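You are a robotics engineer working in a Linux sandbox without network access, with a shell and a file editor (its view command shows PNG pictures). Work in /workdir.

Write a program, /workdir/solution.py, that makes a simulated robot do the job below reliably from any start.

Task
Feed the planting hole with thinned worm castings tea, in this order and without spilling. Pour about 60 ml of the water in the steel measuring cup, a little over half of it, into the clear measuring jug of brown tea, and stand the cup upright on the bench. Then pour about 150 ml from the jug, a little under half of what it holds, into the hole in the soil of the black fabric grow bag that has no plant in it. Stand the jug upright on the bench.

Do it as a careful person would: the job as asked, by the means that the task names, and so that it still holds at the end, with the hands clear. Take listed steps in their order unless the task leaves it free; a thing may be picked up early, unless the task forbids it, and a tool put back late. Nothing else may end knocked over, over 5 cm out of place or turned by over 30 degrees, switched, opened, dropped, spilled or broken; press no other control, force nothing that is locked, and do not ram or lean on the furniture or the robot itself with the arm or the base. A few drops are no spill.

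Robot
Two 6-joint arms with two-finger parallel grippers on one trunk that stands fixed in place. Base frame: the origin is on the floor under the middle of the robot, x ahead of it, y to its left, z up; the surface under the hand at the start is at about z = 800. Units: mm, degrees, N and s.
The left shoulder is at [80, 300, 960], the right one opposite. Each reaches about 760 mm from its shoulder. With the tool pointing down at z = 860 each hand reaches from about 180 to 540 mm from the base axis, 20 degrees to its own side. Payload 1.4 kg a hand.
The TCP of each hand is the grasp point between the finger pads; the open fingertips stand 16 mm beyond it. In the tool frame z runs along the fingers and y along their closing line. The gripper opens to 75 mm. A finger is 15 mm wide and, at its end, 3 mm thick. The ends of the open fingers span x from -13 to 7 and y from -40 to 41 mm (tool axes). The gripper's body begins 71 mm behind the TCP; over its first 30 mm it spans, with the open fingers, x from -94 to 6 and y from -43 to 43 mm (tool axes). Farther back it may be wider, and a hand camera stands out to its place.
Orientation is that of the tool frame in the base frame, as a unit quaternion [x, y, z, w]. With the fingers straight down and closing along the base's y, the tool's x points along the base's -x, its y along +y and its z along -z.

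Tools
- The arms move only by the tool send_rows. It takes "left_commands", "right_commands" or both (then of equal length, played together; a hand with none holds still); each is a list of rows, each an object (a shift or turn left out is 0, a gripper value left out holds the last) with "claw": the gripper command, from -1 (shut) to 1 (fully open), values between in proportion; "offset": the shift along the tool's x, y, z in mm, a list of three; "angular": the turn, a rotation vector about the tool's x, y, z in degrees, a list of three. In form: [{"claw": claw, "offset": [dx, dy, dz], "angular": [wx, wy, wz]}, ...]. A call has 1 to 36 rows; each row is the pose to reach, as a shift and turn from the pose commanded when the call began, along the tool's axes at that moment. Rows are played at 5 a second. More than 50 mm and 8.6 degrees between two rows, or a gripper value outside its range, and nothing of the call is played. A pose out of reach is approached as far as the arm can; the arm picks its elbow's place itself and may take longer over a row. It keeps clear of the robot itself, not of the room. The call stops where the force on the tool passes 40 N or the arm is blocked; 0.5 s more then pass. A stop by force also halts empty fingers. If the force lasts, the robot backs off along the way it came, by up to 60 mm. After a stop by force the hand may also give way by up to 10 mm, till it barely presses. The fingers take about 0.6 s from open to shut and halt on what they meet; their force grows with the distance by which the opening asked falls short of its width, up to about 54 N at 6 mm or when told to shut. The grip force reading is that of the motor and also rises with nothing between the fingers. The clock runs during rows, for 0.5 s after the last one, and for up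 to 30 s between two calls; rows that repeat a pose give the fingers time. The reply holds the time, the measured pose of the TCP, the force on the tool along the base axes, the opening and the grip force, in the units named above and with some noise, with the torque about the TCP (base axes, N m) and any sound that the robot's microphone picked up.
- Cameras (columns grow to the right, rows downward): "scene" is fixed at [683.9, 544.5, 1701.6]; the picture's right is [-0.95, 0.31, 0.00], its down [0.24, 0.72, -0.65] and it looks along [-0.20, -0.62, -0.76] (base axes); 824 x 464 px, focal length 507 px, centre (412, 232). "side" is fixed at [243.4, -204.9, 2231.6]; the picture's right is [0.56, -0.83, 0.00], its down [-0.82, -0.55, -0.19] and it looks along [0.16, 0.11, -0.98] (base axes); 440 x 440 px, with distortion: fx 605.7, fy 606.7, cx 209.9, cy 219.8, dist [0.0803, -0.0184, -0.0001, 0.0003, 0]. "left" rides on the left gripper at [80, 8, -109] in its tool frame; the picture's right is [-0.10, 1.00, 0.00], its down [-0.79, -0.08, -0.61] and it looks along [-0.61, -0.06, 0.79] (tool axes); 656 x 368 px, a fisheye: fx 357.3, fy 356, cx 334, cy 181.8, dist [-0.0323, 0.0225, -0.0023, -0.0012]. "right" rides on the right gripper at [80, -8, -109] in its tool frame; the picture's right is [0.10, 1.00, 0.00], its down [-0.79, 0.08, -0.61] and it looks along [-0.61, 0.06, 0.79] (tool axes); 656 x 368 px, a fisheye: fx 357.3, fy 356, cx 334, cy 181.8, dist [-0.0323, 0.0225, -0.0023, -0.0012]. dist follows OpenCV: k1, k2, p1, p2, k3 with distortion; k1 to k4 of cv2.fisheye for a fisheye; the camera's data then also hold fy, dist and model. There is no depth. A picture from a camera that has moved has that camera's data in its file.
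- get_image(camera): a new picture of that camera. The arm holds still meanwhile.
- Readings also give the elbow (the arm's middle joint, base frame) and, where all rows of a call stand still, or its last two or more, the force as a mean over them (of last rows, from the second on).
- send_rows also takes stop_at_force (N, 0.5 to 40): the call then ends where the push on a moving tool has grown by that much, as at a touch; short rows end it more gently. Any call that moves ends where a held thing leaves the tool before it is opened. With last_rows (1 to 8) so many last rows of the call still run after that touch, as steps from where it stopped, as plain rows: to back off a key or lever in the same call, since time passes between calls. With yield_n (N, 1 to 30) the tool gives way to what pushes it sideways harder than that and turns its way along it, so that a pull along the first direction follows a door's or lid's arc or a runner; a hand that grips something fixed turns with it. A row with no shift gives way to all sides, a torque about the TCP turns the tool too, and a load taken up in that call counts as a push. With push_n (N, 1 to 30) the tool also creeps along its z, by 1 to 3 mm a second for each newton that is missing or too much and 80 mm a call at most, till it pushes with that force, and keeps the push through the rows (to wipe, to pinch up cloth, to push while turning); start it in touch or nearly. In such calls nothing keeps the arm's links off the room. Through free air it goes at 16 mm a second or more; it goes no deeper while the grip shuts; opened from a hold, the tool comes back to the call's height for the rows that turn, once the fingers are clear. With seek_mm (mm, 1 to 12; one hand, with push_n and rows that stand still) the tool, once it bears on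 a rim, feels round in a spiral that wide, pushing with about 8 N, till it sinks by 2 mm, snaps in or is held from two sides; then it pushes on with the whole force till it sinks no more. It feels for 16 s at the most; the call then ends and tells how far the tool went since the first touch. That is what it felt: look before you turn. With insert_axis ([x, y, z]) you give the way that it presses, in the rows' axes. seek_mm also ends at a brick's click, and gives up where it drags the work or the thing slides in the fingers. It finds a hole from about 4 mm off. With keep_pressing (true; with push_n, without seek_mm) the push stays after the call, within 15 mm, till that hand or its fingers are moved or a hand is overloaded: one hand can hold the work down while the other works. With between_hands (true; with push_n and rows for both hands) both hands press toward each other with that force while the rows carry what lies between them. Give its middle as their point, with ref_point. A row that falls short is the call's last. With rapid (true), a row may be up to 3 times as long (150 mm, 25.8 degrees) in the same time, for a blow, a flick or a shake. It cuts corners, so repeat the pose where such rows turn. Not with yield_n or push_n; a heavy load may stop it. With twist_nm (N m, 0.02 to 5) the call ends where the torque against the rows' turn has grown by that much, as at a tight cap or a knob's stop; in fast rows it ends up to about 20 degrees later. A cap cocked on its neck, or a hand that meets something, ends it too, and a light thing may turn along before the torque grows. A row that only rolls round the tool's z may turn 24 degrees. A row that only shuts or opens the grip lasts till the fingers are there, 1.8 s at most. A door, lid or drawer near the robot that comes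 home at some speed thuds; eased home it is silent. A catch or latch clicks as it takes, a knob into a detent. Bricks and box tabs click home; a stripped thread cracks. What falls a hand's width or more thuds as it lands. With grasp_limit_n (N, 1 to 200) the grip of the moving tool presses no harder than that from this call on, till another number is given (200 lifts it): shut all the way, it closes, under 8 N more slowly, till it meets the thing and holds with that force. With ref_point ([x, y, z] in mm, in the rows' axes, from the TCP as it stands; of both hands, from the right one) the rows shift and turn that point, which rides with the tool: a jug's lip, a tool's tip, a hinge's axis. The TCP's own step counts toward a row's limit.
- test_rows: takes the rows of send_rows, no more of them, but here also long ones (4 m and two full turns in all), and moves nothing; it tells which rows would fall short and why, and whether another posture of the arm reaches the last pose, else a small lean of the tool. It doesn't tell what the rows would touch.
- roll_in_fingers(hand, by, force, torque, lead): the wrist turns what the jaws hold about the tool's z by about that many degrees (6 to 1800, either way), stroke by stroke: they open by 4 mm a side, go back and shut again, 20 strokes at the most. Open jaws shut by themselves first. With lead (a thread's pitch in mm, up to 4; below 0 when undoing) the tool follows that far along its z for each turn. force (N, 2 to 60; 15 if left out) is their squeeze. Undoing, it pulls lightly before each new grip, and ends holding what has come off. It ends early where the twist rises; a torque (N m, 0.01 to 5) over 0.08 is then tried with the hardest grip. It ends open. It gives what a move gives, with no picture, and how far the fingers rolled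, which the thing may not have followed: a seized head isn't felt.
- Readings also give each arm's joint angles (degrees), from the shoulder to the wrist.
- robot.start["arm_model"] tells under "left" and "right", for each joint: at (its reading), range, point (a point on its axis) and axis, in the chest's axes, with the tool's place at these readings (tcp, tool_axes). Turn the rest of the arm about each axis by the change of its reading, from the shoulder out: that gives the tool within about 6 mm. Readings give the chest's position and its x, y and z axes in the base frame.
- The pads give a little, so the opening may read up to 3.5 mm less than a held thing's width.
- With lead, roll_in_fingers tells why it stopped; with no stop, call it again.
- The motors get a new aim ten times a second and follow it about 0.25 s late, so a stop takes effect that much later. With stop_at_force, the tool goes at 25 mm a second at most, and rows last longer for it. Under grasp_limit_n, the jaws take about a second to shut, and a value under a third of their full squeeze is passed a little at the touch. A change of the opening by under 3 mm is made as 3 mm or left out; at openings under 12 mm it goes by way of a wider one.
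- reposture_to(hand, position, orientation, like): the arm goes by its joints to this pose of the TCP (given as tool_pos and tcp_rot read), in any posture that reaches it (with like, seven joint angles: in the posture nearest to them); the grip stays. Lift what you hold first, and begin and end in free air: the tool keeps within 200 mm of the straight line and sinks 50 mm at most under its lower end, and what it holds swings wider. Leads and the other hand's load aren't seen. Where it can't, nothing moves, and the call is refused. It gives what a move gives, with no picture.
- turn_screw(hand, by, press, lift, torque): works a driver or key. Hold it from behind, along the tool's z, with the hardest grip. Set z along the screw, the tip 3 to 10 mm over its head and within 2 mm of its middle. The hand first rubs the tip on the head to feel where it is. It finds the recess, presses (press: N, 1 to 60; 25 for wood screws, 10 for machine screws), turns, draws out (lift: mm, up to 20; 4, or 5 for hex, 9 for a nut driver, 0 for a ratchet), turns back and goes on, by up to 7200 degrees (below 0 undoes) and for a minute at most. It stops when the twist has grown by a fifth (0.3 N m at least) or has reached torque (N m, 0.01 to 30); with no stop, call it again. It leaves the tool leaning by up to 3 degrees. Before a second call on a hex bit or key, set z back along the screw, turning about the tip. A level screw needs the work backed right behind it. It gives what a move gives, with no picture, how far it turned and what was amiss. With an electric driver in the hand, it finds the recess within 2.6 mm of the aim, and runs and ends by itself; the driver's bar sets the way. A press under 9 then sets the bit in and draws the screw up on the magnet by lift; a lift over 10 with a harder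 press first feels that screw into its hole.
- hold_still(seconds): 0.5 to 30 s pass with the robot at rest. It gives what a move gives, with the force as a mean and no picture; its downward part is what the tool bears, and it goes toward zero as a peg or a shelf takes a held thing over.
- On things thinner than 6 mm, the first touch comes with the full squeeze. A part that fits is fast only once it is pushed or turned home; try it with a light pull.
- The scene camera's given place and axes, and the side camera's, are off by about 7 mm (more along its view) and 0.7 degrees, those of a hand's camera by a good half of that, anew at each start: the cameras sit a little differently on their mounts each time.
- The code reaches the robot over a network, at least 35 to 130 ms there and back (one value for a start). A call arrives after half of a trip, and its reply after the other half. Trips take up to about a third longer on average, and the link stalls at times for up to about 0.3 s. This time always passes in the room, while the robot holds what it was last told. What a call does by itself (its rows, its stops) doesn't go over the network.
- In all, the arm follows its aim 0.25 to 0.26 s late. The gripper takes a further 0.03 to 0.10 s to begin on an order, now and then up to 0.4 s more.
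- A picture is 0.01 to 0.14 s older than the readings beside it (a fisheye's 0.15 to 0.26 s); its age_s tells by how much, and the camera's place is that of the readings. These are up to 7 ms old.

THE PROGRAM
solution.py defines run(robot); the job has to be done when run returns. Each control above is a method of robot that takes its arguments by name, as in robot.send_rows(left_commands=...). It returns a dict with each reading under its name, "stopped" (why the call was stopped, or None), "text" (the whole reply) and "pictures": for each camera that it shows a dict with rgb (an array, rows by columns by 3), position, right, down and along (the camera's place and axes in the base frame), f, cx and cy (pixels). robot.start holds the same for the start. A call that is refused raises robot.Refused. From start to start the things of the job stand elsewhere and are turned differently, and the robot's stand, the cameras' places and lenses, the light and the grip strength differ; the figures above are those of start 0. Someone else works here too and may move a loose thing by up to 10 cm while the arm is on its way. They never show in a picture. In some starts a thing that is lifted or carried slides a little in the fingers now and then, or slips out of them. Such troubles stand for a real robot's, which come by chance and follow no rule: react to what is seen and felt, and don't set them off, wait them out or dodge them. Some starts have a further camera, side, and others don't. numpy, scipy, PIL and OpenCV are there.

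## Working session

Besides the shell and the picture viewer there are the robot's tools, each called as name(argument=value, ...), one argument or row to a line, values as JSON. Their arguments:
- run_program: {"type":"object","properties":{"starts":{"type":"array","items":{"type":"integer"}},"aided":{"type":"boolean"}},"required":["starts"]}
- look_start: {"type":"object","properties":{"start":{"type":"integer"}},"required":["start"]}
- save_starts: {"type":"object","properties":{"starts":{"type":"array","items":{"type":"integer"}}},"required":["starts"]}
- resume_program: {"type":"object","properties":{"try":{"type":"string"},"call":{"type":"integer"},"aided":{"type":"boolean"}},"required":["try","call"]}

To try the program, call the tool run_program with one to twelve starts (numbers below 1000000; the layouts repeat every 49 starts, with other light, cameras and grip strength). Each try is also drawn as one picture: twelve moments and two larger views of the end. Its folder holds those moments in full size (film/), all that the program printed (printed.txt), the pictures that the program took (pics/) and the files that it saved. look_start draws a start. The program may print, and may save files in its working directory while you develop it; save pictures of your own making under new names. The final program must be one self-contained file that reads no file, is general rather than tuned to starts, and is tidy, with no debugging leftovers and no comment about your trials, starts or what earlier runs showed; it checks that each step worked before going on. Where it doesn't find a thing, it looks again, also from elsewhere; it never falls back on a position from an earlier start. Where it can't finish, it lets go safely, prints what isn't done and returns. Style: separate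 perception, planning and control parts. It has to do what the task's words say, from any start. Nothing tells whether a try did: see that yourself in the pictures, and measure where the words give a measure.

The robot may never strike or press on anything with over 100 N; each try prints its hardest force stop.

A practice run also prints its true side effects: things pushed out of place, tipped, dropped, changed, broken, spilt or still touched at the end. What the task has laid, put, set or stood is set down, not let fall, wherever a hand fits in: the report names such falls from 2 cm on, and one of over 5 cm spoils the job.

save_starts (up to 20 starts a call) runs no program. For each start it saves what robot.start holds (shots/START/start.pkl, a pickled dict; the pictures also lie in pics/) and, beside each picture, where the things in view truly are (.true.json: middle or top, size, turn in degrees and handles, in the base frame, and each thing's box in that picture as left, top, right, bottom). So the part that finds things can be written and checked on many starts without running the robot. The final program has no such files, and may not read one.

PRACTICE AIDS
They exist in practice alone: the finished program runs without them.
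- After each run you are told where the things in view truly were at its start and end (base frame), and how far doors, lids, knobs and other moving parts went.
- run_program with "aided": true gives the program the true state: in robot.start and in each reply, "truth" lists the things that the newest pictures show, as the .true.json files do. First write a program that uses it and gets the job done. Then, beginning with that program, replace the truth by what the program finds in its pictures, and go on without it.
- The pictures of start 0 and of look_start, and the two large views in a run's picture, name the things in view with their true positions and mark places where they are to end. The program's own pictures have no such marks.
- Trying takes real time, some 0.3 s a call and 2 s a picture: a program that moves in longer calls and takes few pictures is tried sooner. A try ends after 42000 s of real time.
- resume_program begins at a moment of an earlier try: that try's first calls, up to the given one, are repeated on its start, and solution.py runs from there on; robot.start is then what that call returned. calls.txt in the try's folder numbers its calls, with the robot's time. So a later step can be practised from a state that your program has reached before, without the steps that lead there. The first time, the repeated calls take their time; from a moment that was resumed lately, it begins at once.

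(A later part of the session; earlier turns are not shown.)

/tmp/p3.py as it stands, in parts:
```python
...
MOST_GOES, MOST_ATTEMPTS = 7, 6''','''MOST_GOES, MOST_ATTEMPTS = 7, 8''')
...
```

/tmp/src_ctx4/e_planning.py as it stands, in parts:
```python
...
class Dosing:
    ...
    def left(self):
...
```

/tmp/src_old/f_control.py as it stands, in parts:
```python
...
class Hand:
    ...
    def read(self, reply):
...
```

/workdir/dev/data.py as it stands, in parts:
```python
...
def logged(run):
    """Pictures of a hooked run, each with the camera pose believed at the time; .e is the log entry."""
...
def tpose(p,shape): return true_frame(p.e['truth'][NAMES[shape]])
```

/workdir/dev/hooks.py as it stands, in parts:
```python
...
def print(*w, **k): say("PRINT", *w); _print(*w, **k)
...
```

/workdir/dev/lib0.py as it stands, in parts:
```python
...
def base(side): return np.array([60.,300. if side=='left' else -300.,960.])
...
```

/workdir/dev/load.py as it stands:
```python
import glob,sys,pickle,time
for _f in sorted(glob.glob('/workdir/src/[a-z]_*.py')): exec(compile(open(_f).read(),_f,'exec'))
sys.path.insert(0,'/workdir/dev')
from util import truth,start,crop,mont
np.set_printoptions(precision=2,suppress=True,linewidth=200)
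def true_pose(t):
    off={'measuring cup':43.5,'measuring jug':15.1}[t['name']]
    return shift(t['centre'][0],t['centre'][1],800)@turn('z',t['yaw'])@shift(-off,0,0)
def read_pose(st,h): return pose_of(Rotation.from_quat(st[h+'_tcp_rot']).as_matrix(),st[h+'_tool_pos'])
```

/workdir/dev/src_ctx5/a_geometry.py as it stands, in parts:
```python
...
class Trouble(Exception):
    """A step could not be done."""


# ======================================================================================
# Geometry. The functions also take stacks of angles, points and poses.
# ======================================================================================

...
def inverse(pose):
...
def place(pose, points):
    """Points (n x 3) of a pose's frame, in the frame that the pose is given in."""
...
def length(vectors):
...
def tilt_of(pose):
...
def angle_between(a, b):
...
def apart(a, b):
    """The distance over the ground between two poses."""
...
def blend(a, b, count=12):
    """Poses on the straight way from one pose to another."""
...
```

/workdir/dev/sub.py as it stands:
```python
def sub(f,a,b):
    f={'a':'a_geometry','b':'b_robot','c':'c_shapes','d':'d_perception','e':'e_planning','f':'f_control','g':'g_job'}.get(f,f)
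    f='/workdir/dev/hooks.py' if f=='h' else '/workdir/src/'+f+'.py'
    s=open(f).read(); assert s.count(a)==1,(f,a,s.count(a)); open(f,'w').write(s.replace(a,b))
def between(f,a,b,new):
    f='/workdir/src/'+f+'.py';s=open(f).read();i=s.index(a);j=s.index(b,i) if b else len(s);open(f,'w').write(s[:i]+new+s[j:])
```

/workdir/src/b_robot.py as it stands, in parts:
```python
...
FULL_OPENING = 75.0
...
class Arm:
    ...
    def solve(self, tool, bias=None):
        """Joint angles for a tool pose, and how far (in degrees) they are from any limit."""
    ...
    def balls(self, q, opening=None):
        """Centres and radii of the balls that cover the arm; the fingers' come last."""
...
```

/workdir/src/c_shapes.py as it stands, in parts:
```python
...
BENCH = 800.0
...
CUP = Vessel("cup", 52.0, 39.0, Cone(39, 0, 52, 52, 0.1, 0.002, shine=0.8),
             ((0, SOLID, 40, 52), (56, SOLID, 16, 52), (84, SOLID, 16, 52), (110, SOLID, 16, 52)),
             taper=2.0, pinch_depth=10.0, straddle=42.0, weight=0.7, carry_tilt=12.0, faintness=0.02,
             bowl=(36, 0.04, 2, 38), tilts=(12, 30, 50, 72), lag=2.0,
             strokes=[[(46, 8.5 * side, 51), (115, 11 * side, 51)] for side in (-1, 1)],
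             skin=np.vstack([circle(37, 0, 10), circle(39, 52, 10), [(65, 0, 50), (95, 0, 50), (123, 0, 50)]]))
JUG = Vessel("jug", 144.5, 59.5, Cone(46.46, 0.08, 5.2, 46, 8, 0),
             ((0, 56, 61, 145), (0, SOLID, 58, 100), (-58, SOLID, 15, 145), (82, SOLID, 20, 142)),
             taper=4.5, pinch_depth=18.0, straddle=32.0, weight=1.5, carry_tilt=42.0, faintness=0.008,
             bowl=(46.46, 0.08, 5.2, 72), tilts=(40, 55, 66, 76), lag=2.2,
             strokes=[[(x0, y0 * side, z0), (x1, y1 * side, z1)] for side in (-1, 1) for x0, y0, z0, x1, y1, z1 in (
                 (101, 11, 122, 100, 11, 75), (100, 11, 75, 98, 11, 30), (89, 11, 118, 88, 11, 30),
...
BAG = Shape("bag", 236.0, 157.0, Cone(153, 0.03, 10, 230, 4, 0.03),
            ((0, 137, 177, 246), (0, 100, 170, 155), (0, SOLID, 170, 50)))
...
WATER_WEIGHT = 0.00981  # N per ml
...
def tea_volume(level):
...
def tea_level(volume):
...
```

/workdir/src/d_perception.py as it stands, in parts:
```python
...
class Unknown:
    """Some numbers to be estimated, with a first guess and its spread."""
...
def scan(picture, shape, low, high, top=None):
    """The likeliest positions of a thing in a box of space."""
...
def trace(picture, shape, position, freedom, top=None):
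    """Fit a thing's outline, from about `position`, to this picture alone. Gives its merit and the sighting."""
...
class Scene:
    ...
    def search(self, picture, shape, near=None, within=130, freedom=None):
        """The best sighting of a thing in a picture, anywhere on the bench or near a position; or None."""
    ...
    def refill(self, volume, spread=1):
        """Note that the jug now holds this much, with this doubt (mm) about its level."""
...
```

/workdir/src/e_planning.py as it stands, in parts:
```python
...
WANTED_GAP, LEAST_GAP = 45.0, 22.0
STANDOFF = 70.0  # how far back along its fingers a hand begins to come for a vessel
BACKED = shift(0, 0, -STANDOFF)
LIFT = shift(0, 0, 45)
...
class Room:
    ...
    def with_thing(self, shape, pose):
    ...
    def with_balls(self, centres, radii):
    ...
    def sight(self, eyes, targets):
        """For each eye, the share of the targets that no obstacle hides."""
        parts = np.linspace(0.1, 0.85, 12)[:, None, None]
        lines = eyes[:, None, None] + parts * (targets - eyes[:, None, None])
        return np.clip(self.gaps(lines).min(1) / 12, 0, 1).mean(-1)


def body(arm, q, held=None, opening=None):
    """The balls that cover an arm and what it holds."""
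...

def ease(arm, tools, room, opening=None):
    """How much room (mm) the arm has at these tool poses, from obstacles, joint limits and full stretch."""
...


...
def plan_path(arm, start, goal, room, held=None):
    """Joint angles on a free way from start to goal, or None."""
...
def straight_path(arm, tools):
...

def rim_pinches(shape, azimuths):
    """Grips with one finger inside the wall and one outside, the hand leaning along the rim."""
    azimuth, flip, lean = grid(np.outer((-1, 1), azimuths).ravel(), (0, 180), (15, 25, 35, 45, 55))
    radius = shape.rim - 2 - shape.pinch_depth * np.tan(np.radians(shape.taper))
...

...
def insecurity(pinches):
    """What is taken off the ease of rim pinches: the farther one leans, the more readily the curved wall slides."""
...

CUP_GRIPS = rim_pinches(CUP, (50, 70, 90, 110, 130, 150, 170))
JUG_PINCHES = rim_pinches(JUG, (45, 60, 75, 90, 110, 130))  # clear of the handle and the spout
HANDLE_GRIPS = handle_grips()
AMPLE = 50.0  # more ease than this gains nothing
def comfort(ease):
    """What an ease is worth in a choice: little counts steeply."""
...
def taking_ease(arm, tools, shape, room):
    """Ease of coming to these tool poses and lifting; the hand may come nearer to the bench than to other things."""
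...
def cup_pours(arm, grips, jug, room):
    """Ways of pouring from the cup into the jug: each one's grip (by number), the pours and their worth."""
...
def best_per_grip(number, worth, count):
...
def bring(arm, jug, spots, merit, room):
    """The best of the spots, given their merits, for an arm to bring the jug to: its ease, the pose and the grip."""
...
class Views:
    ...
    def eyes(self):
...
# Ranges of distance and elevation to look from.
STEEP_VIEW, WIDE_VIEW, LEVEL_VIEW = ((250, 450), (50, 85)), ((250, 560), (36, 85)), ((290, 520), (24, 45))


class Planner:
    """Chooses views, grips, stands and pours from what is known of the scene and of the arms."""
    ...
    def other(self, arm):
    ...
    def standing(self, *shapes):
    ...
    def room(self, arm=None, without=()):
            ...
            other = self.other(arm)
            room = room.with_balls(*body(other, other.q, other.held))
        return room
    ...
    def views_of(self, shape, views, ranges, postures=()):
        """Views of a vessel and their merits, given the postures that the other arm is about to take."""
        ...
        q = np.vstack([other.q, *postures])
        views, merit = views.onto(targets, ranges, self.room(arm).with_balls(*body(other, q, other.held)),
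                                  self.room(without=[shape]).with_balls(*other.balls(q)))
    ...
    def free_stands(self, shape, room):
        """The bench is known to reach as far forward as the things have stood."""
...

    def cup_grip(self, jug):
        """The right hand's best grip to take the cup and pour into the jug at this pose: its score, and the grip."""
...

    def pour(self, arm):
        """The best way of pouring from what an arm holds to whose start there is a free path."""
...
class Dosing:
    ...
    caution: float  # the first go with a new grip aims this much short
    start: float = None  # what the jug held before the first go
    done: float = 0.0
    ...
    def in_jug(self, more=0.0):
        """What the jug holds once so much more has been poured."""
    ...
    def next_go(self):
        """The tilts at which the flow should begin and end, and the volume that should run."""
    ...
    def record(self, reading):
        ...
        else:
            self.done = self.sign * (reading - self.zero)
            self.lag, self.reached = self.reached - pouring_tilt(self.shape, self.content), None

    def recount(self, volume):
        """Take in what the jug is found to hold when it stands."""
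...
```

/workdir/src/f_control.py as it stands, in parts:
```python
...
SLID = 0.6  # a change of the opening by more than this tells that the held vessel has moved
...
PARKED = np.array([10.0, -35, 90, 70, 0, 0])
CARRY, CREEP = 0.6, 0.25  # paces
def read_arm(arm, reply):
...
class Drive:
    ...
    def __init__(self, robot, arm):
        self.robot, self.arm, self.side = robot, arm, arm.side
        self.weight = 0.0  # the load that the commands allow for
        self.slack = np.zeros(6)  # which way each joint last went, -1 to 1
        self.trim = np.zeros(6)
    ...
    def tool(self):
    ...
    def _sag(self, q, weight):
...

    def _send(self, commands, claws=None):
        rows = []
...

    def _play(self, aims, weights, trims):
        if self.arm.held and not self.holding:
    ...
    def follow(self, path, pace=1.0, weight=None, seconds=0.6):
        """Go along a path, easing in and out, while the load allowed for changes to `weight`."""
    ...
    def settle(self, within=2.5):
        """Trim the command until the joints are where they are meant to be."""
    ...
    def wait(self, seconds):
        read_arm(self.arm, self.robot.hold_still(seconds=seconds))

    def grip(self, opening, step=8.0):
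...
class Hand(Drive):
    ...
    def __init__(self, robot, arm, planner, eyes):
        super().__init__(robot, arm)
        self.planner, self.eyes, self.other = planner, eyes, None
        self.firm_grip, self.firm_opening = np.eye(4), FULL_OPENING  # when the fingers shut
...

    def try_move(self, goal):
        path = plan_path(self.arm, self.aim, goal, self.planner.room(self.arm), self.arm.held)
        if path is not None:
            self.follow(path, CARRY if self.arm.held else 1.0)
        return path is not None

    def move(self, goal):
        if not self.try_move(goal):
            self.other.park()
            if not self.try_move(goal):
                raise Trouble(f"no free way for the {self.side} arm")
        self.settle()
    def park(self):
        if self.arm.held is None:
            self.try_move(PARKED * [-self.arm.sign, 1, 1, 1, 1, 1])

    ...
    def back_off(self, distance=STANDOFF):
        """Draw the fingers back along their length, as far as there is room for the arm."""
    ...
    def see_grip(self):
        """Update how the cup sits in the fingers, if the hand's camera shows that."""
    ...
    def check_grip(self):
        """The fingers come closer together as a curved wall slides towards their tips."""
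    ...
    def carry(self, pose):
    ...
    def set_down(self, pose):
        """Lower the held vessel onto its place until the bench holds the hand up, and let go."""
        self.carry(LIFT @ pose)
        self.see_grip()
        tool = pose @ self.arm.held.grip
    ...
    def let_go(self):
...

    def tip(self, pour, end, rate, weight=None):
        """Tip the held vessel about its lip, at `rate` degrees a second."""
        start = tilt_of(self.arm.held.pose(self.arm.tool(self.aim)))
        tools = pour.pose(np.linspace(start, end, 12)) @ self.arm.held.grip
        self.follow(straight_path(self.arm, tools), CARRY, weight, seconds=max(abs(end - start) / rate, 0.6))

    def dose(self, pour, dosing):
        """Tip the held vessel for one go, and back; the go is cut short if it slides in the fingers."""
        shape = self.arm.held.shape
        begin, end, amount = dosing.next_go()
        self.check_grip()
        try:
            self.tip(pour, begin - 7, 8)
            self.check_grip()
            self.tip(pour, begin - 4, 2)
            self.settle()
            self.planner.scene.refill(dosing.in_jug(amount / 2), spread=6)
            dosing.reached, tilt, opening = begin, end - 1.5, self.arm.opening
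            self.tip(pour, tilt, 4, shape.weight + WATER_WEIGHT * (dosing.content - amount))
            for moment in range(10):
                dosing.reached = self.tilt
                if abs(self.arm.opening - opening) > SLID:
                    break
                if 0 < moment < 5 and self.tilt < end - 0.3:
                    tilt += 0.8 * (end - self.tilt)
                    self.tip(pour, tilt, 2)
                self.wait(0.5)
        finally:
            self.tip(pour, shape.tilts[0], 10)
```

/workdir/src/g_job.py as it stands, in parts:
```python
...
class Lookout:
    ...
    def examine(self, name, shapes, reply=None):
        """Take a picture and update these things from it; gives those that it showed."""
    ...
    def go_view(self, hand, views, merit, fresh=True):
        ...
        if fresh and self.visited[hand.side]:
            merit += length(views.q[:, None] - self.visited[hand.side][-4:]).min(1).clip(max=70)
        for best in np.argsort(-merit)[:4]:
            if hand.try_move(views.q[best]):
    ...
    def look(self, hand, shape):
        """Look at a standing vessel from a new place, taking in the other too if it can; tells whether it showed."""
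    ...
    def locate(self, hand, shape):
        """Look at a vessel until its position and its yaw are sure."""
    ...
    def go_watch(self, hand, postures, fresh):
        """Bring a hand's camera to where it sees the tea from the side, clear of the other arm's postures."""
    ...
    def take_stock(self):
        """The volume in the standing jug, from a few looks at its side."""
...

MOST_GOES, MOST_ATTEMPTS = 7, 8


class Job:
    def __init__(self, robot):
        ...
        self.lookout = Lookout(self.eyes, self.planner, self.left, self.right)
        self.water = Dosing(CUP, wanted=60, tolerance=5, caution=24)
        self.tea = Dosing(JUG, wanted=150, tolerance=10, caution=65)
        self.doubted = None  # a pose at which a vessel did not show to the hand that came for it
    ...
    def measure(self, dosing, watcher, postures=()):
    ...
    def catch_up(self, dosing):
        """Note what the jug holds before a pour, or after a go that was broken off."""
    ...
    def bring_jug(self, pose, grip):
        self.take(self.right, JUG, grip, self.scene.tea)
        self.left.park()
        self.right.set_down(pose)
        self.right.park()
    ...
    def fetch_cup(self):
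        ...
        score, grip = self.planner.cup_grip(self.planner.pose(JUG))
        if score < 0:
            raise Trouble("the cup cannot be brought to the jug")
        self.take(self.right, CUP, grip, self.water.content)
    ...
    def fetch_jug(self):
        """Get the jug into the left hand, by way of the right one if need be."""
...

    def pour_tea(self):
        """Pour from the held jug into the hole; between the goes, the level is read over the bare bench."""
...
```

```bash
cd /workdir && cp -r src dev/src_027 && cat > /tmp/e3.py <<'E'
import sys; sys.path.insert(0,'dev')
from sub import *
sub('a','''    """A step could not be done."""
''','''    """A step could not be done."""


class Mishap(Trouble):
    """Something has happened that trying again cannot mend."""
''')
sub('c',"lag=2.2","lag=2.6")
# ---- planning
sub('e',"STANDOFF = 70.0","BERTH = 35.0  # added to those between the arms, which the robot does not let come close\nSTANDOFF = 70.0")
sub('e','''def ease(arm''','''def berth(arm, q):
    """The balls round an arm that the other one has to keep clear of."""
    centres, radii = body(arm, q, arm.held)
    return centres, radii + BERTH


def arm_gap(arm, q, other):
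    """The least distance between an arm, in these postures, and the other one."""
    (mine, my_radii), (theirs, their_radii) = arm.balls(q), other.balls(other.q)
    return (length(mine[..., None, :] - theirs) - my_radii[:, None] - their_radii).min()


def ease(arm''')
sub('e',"room = room.with_balls(*body(other, other.q, other.held))","room = room.with_balls(*berth(other, other.q))")
sub('e',"self.room(arm).with_balls(*body(other, q, other.held)),","self.room().with_balls(*berth(other, q)),")
sub('e',"def rim_pinches(shape, azimuths):","def rim_pinches(shape, azimuths, leans):")
sub('e',"(0, 180), (15, 25, 35, 45, 55))","(0, 180), leans)")
between('e_planning','CUP_GRIPS = ','HANDLE_GRIPS = ','''CUP_PINCHES = rim_pinches(CUP, range(50, 171, 20), (15, 25, 35))
FAR_CUP_PINCHES = rim_pinches(CUP, range(50, 171, 20), (45, 55))  # reach farther, but let the cup twist
JUG_PINCHES = rim_pinches(JUG, (45, 60, 75, 90, 110, 130), (15, 25, 35, 45, 55))  # clear of the handle and the spout
''')
sub('e',"parts = np.linspace(0.1, 0.85, 12)","parts = np.linspace(0.1, 0.94, 13)")
between('e_planning','    def cup_grip','    def pour(self','''    def cup_grip(self, jug, grips=CUP_PINCHES):
        """The right hand's best grip to take the cup and pour into the jug at this pose: its score, and the grip."""
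        arm, room = self.right, self.room(without=[CUP, JUG]).with_thing(JUG, jug)
        taking = taking_ease(arm, self.pose(CUP) @ grips, CUP, room)
        grips, taking = grips[taking > 0], taking[taking > 0]
        if not len(grips):
            return -np.inf, None
        number, _, worth = cup_pours(arm, grips, jug, room)
        score = np.minimum(taking, best_per_grip(number, worth, len(grips)))
        roll = arm.solve(self.pose(CUP) @ grips)[0][:, 5]
        best = np.argmax(comfort(score - 10) - insecurity(grips) - np.abs(roll) / 15)
        return score[best], grips[best]

    def handle_ease(self, poses, without=()):
        """The left hand's ease of taking the jug at these poses, with each of the handle grips."""
        return taking_ease(self.left, poses[..., None, :, :] @ HANDLE_GRIPS, JUG, self.room(without=[JUG, *without]))

    def jug_for_cup(self):
        """If the jug stands badly for pouring into it, a better pose and the right hand's grip to bring it there.
        A pose that will also suit the left hand is best."""
        jug, room = self.pose(JUG), self.room(without=[JUG])
        here = self.cup_grip(jug)[0]
        if here > 15:
            return None
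        spots = self.free_stands(JUG, room)
        far = length(spots[:, :2, 3] - self.right.base[:2])
        spots = spots[(far > 400) & (far < 540)]
        merit = self.handle_ease(spots, without=[CUP]).max(-1).clip(min=15)
        for _ in range(4):
            bringing, pose, grip = bring(self.right, jug, spots, merit, room)
            if bringing < 0:
                break
            if self.cup_grip(pose)[0] > 15:
                return pose, grip
            merit[apart(spots, pose) < 50] = -100
        return None

    def cup_stand(self):
        """Where to stand the held cup, out of the way of the work with the jug."""
        pose, left_grip, right_grip = self.jug_route()
        way = blend(self.pose(JUG), pose, 5)
        room = self.room(self.right).with_balls(place(way, JUG.skin[::2]), 10.0)
        coming = self.left.solve(pose @ np.array([left_grip @ BACKED, left_grip]))[0]
        room = room.with_balls(*self.left.balls(coming, JUG.straddle))
        if right_grip is not None:
            room = room.with_balls(*self.right.balls(self.right.solve(way[::2] @ right_grip)[0], JUG.straddle))
        return self.stand(self.right, room)

    def jug_route(self, direct=False):
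        """The pose at which the left hand is to take the jug, its grip, and the right hand's if that must bring it."""
        room, pose, bringing = self.room(without=[JUG]), self.pose(JUG), None
        here = self.handle_ease(pose).max()
        if here < 15 and not direct:
            spots = self.free_stands(JUG, room)
            spots = spots[length(spots[:, :2, 3] - self.left.base[:2]) < 700]
            there, *brought = bring(self.right, pose, spots, self.handle_ease(spots).max(-1), room)
            if there > here:
                pose, bringing = brought
        taking = self.handle_ease(pose)
        if taking.max() < 4:
            raise Trouble("the jug is out of reach")
        return pose, HANDLE_GRIPS[taking.argmax()], bringing

    def showing(self, views):
        """A stand for the left hand's jug, over which its tea is in full view of the right hand's camera."""
        arm, held, room = copy(self.left), self.left.held, self.room()
        poses = self.free_stands(JUG, room)
        poses = np.vstack([[held.origin], poses[taking_ease(arm, poses @ held.grip, JUG, room) > 30]])
        burden = apart(poses, held.origin) / 10 + angle_between(poses, held.origin) / 10
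        burden += apart(poses, self.pose(BAG)) / 15
        worth, untried = np.full(len(poses), -np.inf), np.argsort(burden)
        for _ in range(30):
            k = untried[0]
            arm.q = arm.solve(LIFT @ poses[k] @ held.grip)[0]
            merit = np.sort(Planner(self.scene, arm, self.right).views_of(JUG, views, LEVEL_VIEW)[1])[-4:].sum() / 4
            worth[k] = merit - burden[k]
            untried = untried[(apart(poses[untried], poses[k]) > 85) | (angle_between(poses[untried], poses[k]) > 30)]
            if merit > FULL_VIEW or not len(untried):
                break
        return poses[worth.argmax()]

''')
sub('e','''((290, 520), (24, 45))
''','''((290, 520), (24, 45))
FULL_VIEW = 625  # the merit of a view that shows all of the tea against bare bench
''')
sub('e','''    start: float = None  #''','''    trust: float  # how much the level after a go counts, against what the tilt should have given
    start: float = None  #''')
sub('e','''            self.done = self.sign * (reading - self.zero)
''','''            expected = self.done + self.next_go()[2]
            self.done = expected + self.trust * (self.sign * (reading - self.zero) - expected)
''')
# ---- control
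sub('f','''        self.robot, self.arm, self.side = robot, arm, arm.side
''','''        self.robot, self.arm, self.side = robot, arm, arm.side
        self.other = None  # the other arm's drive
''')
sub('f',"self.planner, self.eyes, self.other = planner, eyes, None","self.planner, self.eyes = planner, eyes")
between('f_control','    def _send','    def _play','''    def _rows(self, commands, claws=None):
        rows = []
        for k, command in enumerate(commands):
            step = inverse(self.sent) @ command
            rows.append({"offset": step[:3, 3].tolist(),
                         "angular": Rotation.from_matrix(step[:3, :3]).as_rotvec(degrees=True).tolist()})
            if claws is not None:
                rows[-1]["claw"] = float(claws[k])
        return {f"{self.side}_commands": rows}

    def _read(self, reply):
        for drive in (self, self.other):
            read_arm(drive.arm, reply)

    def _halt(self, reason):
        """A call has not gone as sent: take up both arms' commands from where the arms have come to rest."""
        self._read(self.robot.hold_still(seconds=1.5))
        for drive in (self, self.other):
            drive.aim, drive.slack, drive.trim = drive.arm.q, np.zeros(6), np.zeros(6)
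            drive.sent = drive.arm.tool(drive.aim + drive._sag(drive.aim, drive.weight), bias=0)
        raise Trouble(f"the {self.side} arm's move ended early ({reason})")

    def _send(self, commands, claws=None):
        try:
            reply = self.robot.send_rows(**self._rows(commands, claws))
        except self.robot.Refused as refusal:
            reply = {"stopped": f"refused: {refusal}"}
        hitch = reply["stopped"] or next((reply[key] for key in reply if "out of reach" in key), None)
        if hitch:
            self._halt(hitch)
        self.sent = commands[-1]
        self._read(reply)

    def allows(self, path):
        """Whether the robot would follow a path to its end."""
        reply = self.robot.test_rows(**self._rows(self.arm.tool(path, bias=0)))
        return not any("fall short" in key for key in reply)

''')
sub('f','''        read_arm(self.arm, self.robot.hold_still(seconds=seconds))
''','''        reply = self.robot.hold_still(seconds=seconds)
        if reply["stopped"]:
            self._halt(reply["stopped"])
        self._read(reply)
''')
between('f_control','    def try_move','    def move(self','''    def try_move(self, goal):
        path = plan_path(self.arm, self.aim, goal, self.planner.room(self.arm), self.arm.held)
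        if path is None or arm_gap(self.arm, path, self.other.arm) < 3 * BERTH and not self.allows(path[1:]):
            return False
        self.follow(path, CARRY if self.arm.held else 1.0)
        return True

''')
sub('f','''        self.carry(LIFT @ pose)
        self.see_grip()''','''        self.other.park()
        self.carry(LIFT @ pose)
        self.see_grip()''')
between('f_control','    def tip(self',None,'''    def tip(self, pour, end, rate, weight=None):
        """Tip the held vessel about its lip, at `rate` degrees a second; gives the path."""
        start = tilt_of(self.arm.held.pose(self.arm.tool(self.aim)))
        path = straight_path(self.arm, pour.pose(np.linspace(start, end, 12)) @ self.arm.held.grip)
        self.follow(path, CARRY, weight, seconds=max(abs(end - start) / rate, 0.6))
        return path

    def dose(self, pour, dosing):
        """Tip the held vessel for one go, and back the same way; the go is cut short if it slides in the fingers."""
        shape, way = self.arm.held.shape, [self.aim]
        begin, end, amount = dosing.next_go()
        self.check_grip()
        try:
            way.extend(self.tip(pour, begin - 7, 8))
            self.check_grip()
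            way.extend(self.tip(pour, begin - 4, 2))
            self.settle()
            self.planner.scene.refill(dosing.in_jug(amount / 2), spread=6)
            dosing.reached, tilt, opening = begin, end - 1.5, self.arm.opening
            way.extend(self.tip(pour, tilt, 4, shape.weight + WATER_WEIGHT * (dosing.content - amount)))
            for moment in range(10):
                dosing.reached = self.tilt
                if abs(self.arm.opening - opening) > SLID:
                    break
                if 0 < moment < 5 and self.tilt < end - 0.3:
                    tilt += 0.8 * (end - self.tilt)
                    way.extend(self.tip(pour, tilt, 2))
                self.wait(0.5)
        finally:
            self.follow(way[::-1], CARRY, seconds=max((self.tilt - shape.tilts[0]) / 10, 0.6))


''')
# ---- job
sub('g','''            merit += length(views.q[:, None] - self.visited[hand.side][-4:]).min(1).clip(max=70)
''','''            change = length(views.q[:, None] - self.visited[hand.side][-4:]).min(1)
            merit += change.clip(max=70) - 100 * (change < 5)
''')
between('g_job','MOST_GOES, MOST_ATTEMPTS','class Job','''MOST_GOES, MOST_ATTEMPTS = 6, 6
HARMLESS_FALL = 100.0  # a vessel that slips out no higher than this may land standing


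''')
sub('g',"tolerance=5, caution=24)","tolerance=5, caution=24, trust=1.0)")
sub('g',"tolerance=10, caution=65)","tolerance=12, caution=65, trust=0.7)")
sub('g','''        self.left.park()
        self.right.set_down(pose)''','''        self.right.set_down(pose)''')
sub('g','''            self.left.park()
            self.right.set_down(self.planner.cup_stand())''','''            self.left.park()
            self.right.set_down(self.planner.cup_stand())''')
sub('g','''        if score < 0:
            raise Trouble("the cup cannot''','''        if score < 5:
            score, grip = self.planner.cup_grip(self.planner.pose(JUG), FAR_CUP_PINCHES)
        if score < 0:
            raise Trouble("the cup cannot''')
between('g_job','    def pour_tea',None,'''    def show_tea(self, stand):
        """Hold the jug just over a stand, and read its level with the other hand's camera."""
        self.left.carry(LIFT @ stand)
        self.lookout.go_watch(self.right, (), fresh=False)
        self.measure(self.tea, self.right)

    def pour_tea(self, stand):
        """Pour from the held jug into the hole; between the goes, the level is read over the stand."""
        hand, tea = self.left, self.tea
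        self.catch_up(tea)
        self.show_tea(stand)
        tea.lag = None
        for _ in range(MOST_GOES):
            if tea.finished:
                return
            hand.check_grip()
            for name in self.eyes.fixed:
                self.lookout.examine(name, [BAG])
            pour = self.planner.pour(hand.arm)
            postures = hand.arm.solve(pour.pose(np.array(JUG.tilts)) @ hand.arm.held.grip)[0]
            if arm_gap(hand.arm, postures, self.right.arm) < 3 * BERTH:
                self.right.park()
            hand.move(postures[0])
            hand.dose(pour, tea)
            self.show_tea(stand)
        raise Trouble("too little tea has run")

    def feed_hole(self):
        tea = self.tea
        self.catch_up(tea)
        if not tea.finished:
            self.fetch_jug()
            stand = self.planner.showing(self.lookout.views[self.right.side])
            self.pour_tea(stand)
            self.left.set_down(stand)
            self.left.park()
            self.scene.refill(tea.in_jug(), spread=1)
            tea.recount(self.lookout.take_stock())
        if tea.done < tea.wanted - 2 * tea.tolerance:
            raise Trouble("too little tea has run")

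    def free_hands(self):
        """Stand down what the hands hold, and draw them back."""
        for hand in (self.right, self.left):
            if hand.holding:
                hand.other.park()
                hand.set_down(self.planner.stand(hand.arm))
            elif hand.arm.held:
                hand.let_go()
            elif hand.arm.opening < FULL_OPENING - 5:
                hand.back_off()
        for hand in (self.right, self.left, self.right):
            hand.park()

    def recover(self):
        """Get back to empty hands, and find the vessels anew."""
        falls = {}
        for hand in (self.right, self.left):
            if hand.holding:
                for shape in self.planner.standing(CUP, JUG):
                    self.lookout.look(hand.other, shape)
            elif hand.arm.held:
                falls[hand.arm.held.shape] = hand.arm.held.pose(hand.tool)[2, 3] - BENCH
        self.free_hands()
        for shape, fall in falls.items():
            if fall > HARMLESS_FALL or not any(self.lookout.look(self.right, shape) for _ in range(4)):
                raise Mishap(f"the {shape.name} has slipped out of the fingers and fallen")
        for shape in self.planner.standing(CUP, JUG):
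            self.lookout.locate(self.right, shape)

    def attempt(self, *moves):
        """Make these moves in turn; gives the trouble that held them up, if any."""
        try:
            for move in moves:
                move()
        except (Trouble, self.robot.Refused) as trouble:
            print(f"Held up: {trouble}.")
            return trouble
        return None

    def see_through(self, step):
        """Do a step, trying again after troubles; tells whether it got done."""
        trouble = self.attempt(step)
        for _ in range(MOST_ATTEMPTS):
            if trouble is None or isinstance(trouble, Mishap):
                break
            trouble = self.attempt(self.recover, step)
        return trouble is None

    def do(self):
        steps = [("finding the things", self.lookout.survey),
                 ("adding the water to the tea and standing the cup", self.thin_tea),
                 ("pouring the tea into the hole and standing the jug", self.feed_hole)]
        for name in self.eyes.fixed:
            self.lookout.examine(name, (BAG, JUG), self.robot.start)
        while steps and self.see_through(steps[0][1]):
            steps.pop(0)
        for _ in range(3):
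            if self.attempt(self.free_hands) is None:
                break
        if steps:
            print("Not done:", "; ".join(words for words, _ in steps) + ".")
        print(f"Water added: {self.water.done:.0f} ml. Tea poured: {self.tea.done:.0f} ml.")


def run(robot):
    Job(robot).do()
''')
sub('f','''        if self.arm.held is None:
            self.try_move(PARKED * [-self.arm.sign, 1, 1, 1, 1, 1])''','''        goal = PARKED * [-self.arm.sign, 1, 1, 1, 1, 1]
        if self.arm.held is None and length(goal - self.aim) > 1:
            self.try_move(goal)''')
E
python3 /tmp/e3.py && grep -h '!!' runs/01[679]_*/trace.txt runs/026*/trace.txt | cut -c1-200 | sed 's/out of reach, approached as far as the arm can//' | head -20
cat > /tmp/t.py <<'E'
import sys,re; sys.path.insert(0,'/workdir/dev')
exec(open('/workdir/dev/data.py').read())
for run in ['027_start%d'%s for s in (1,3,34,42,2,16,40)]:
    L=open(f'runs/{run}/trace.txt').read().splitlines();P=None;o=[]
    ids=[(int(m[1]),float(m[3])) for l in L for m in [re.search(r'gauge +pic (\d+) \S+ merit \S+ vis (\S+) size \S+ (\S+) ml',l)] if m and float(m[2])>.88]
    P=logged(run)
    for i,v in ids:
        p=P[i]
        if p.e.get('holder')!='left': continue
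        r=[]
        for lean in (.3,1.,2.5):
            m,s=max((trace(p,JUG,a,(30,30,30,lean,lean),Unknown([tea_level(min(v,350)+d)],8)) for d in (0,25) for a in scan(p,JUG,tpose(p,JUG)[:3,3]-[30,30,0],tpose(p,JUG)[:3,3]+[30,30,0],Unknown([tea_level(min(v,350)+d)],8))[:1]),key=lambda x:x[0],default=(0,None))
            if s: r.append(f"{tea_volume(s.thing.top.value[0]):.0f}({m:.2f})")
        o.append(f"#{i} "+' '.join(r))
    print(run,*o,sep=' | ')
E
time OMP_NUM_THREADS=1 timeout 120 python3 /tmp/t.py
```

```text
 201.3 !! [('stopped', 'stopped in row 15 (right hand): the held thing left the tool; the commanded pose is now the measured one')]
 277.6 !! [('stopped', 'stopped in row 20 (right hand): the held thing left the tool; the commanded pose is now the measured one')]
 378.2 !! [('stopped', 'stopped in row 13 (right hand): the force on the tool passed its limit at 44 N (the readings are from after the stop); the commanded pose is now the measured one')]
 581.6 !! [('stopped', 'stopped in row 6 (right hand): the held thing left the tool; the commanded pose is now the measured one')]
 685.7 !! [('stopped', 'stopped in row 3 (left hand): the held thing left the tool; the commanded pose is now the measured one')]
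 568.3 !! [('stopped', 'stopped in row 16 (left hand): the held thing left the tool; the commanded pose is now the measured one')]
 784.7 !! [('right hand ', "row 9 (row 9: the arm would meet the robot's body; short by 6.0 mm and 6.0 degrees)")]
 790.0 !! [('right hand ', "row 7 (row 7: the arm would meet the robot's body; short by 3.0 mm and 2.0 degrees)")]
 351.6 !! [('stopped', 'stopped in row 14 (right hand): the held thing left the tool; the commanded pose is now the measured one')]
 632.2 !! [('stopped', 'stopped in row 6 (right hand): the held thing left the tool; the commanded pose is now the measured one')]
 740.3 !! [('stopped', 'stopped in row 10 (right hand): the held thing left the tool; the commanded pose is now the measured one')]
 766.9 !! [('stopped', 'stopped in row 20 (right hand): the held thing left the tool; the commanded pose is now the measured one')]
1470.2 !! [('right hand ', "row 5 (row 5: the arm would meet the robot's body; short by 14.0 mm and 1.0 degrees)")]
1485.0 !! [('right hand ', 'row 2 (row 2: joint 4 at its end (1 is at the shoulder); short by 4.0 mm and 0.0 degrees)')]
1777.3 !! [('right hand ', 'row 6 (row 6: joint 4 at its end (1 is at the shoulder); short by 8.0 mm and 0.0 degrees)')]
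 322.3 !! [('stopped', 'stopped in row 20 (right hand): the held thing left the tool; the commanded pose is now the measured one')]
 539.1 !! [('stopped', 'stopped in row 17 (left hand): the held thing left the tool; the commanded pose is now the measured one')]
1110.4 !! [('stopped', 'stopped in row 18 (left hand): the held thing left the tool; the commanded pose is now the measured one')]
 375.6 !! [('stopped', 'stopped in row 15 (right hand): the held thing left the tool; the commanded pose is now the measured one')]
 858.5 !! [('stopped', 'stopped in row 18 (left hand): the held thing left the tool; the commanded pose is now the measured one')]
027_start1 | #55 323(0.62) 338(0.81) 340(0.95) | #56 341(0.71) 339(0.86) 338(0.92) | #57 337(0.67) 332(0.75) 337(0.90) | #63 241(0.69) 239(0.77) 238(0.81) | #69 157(0.72) 159(0.70) 174(0.82)
027_start3 | #80 342(0.68) 342(0.67) 342(0.66) | #86 266(0.64) 267(0.65) 268(0.63) | #92 214(0.82) 214(0.84) 214(0.81) | #98 197(0.86) 198(0.86) 196(0.87)
027_start34 | #127 333(0.92) 333(0.90) 334(0.91) | #133 265(0.95) 266(0.95) 269(0.95) | #139 184(0.97) 186(0.97) 189(0.97)
027_start42 | #92 190(0.62) 192(0.62) 193(0.62) | #98 204(0.78) 202(0.80) 201(0.82) | #130 195(0.90) 196(0.91) 197(0.91) | #131 195(0.87) 196(0.86) 197(0.87) | #137 190(0.72) 190(0.72) 192(0.72)
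027_start2 | #50 355(0.96) 354(0.97) 354(0.98) | #56 283(0.94) 282(0.96) 283(0.94) | #62 204(0.93) 209(0.95) 209(0.97)
027_start16 | #120 350(0.91) 353(0.95) 352(0.95) | #126 287(0.91) 289(0.95) 291(0.94) | #132 200(0.87) 202(0.87) 208(0.90)
027_start40 | #59 334(0.95) 334(0.95) 335(0.93)
real	0m13.549s
user	0m12.404s
sys	0m0.787s
```

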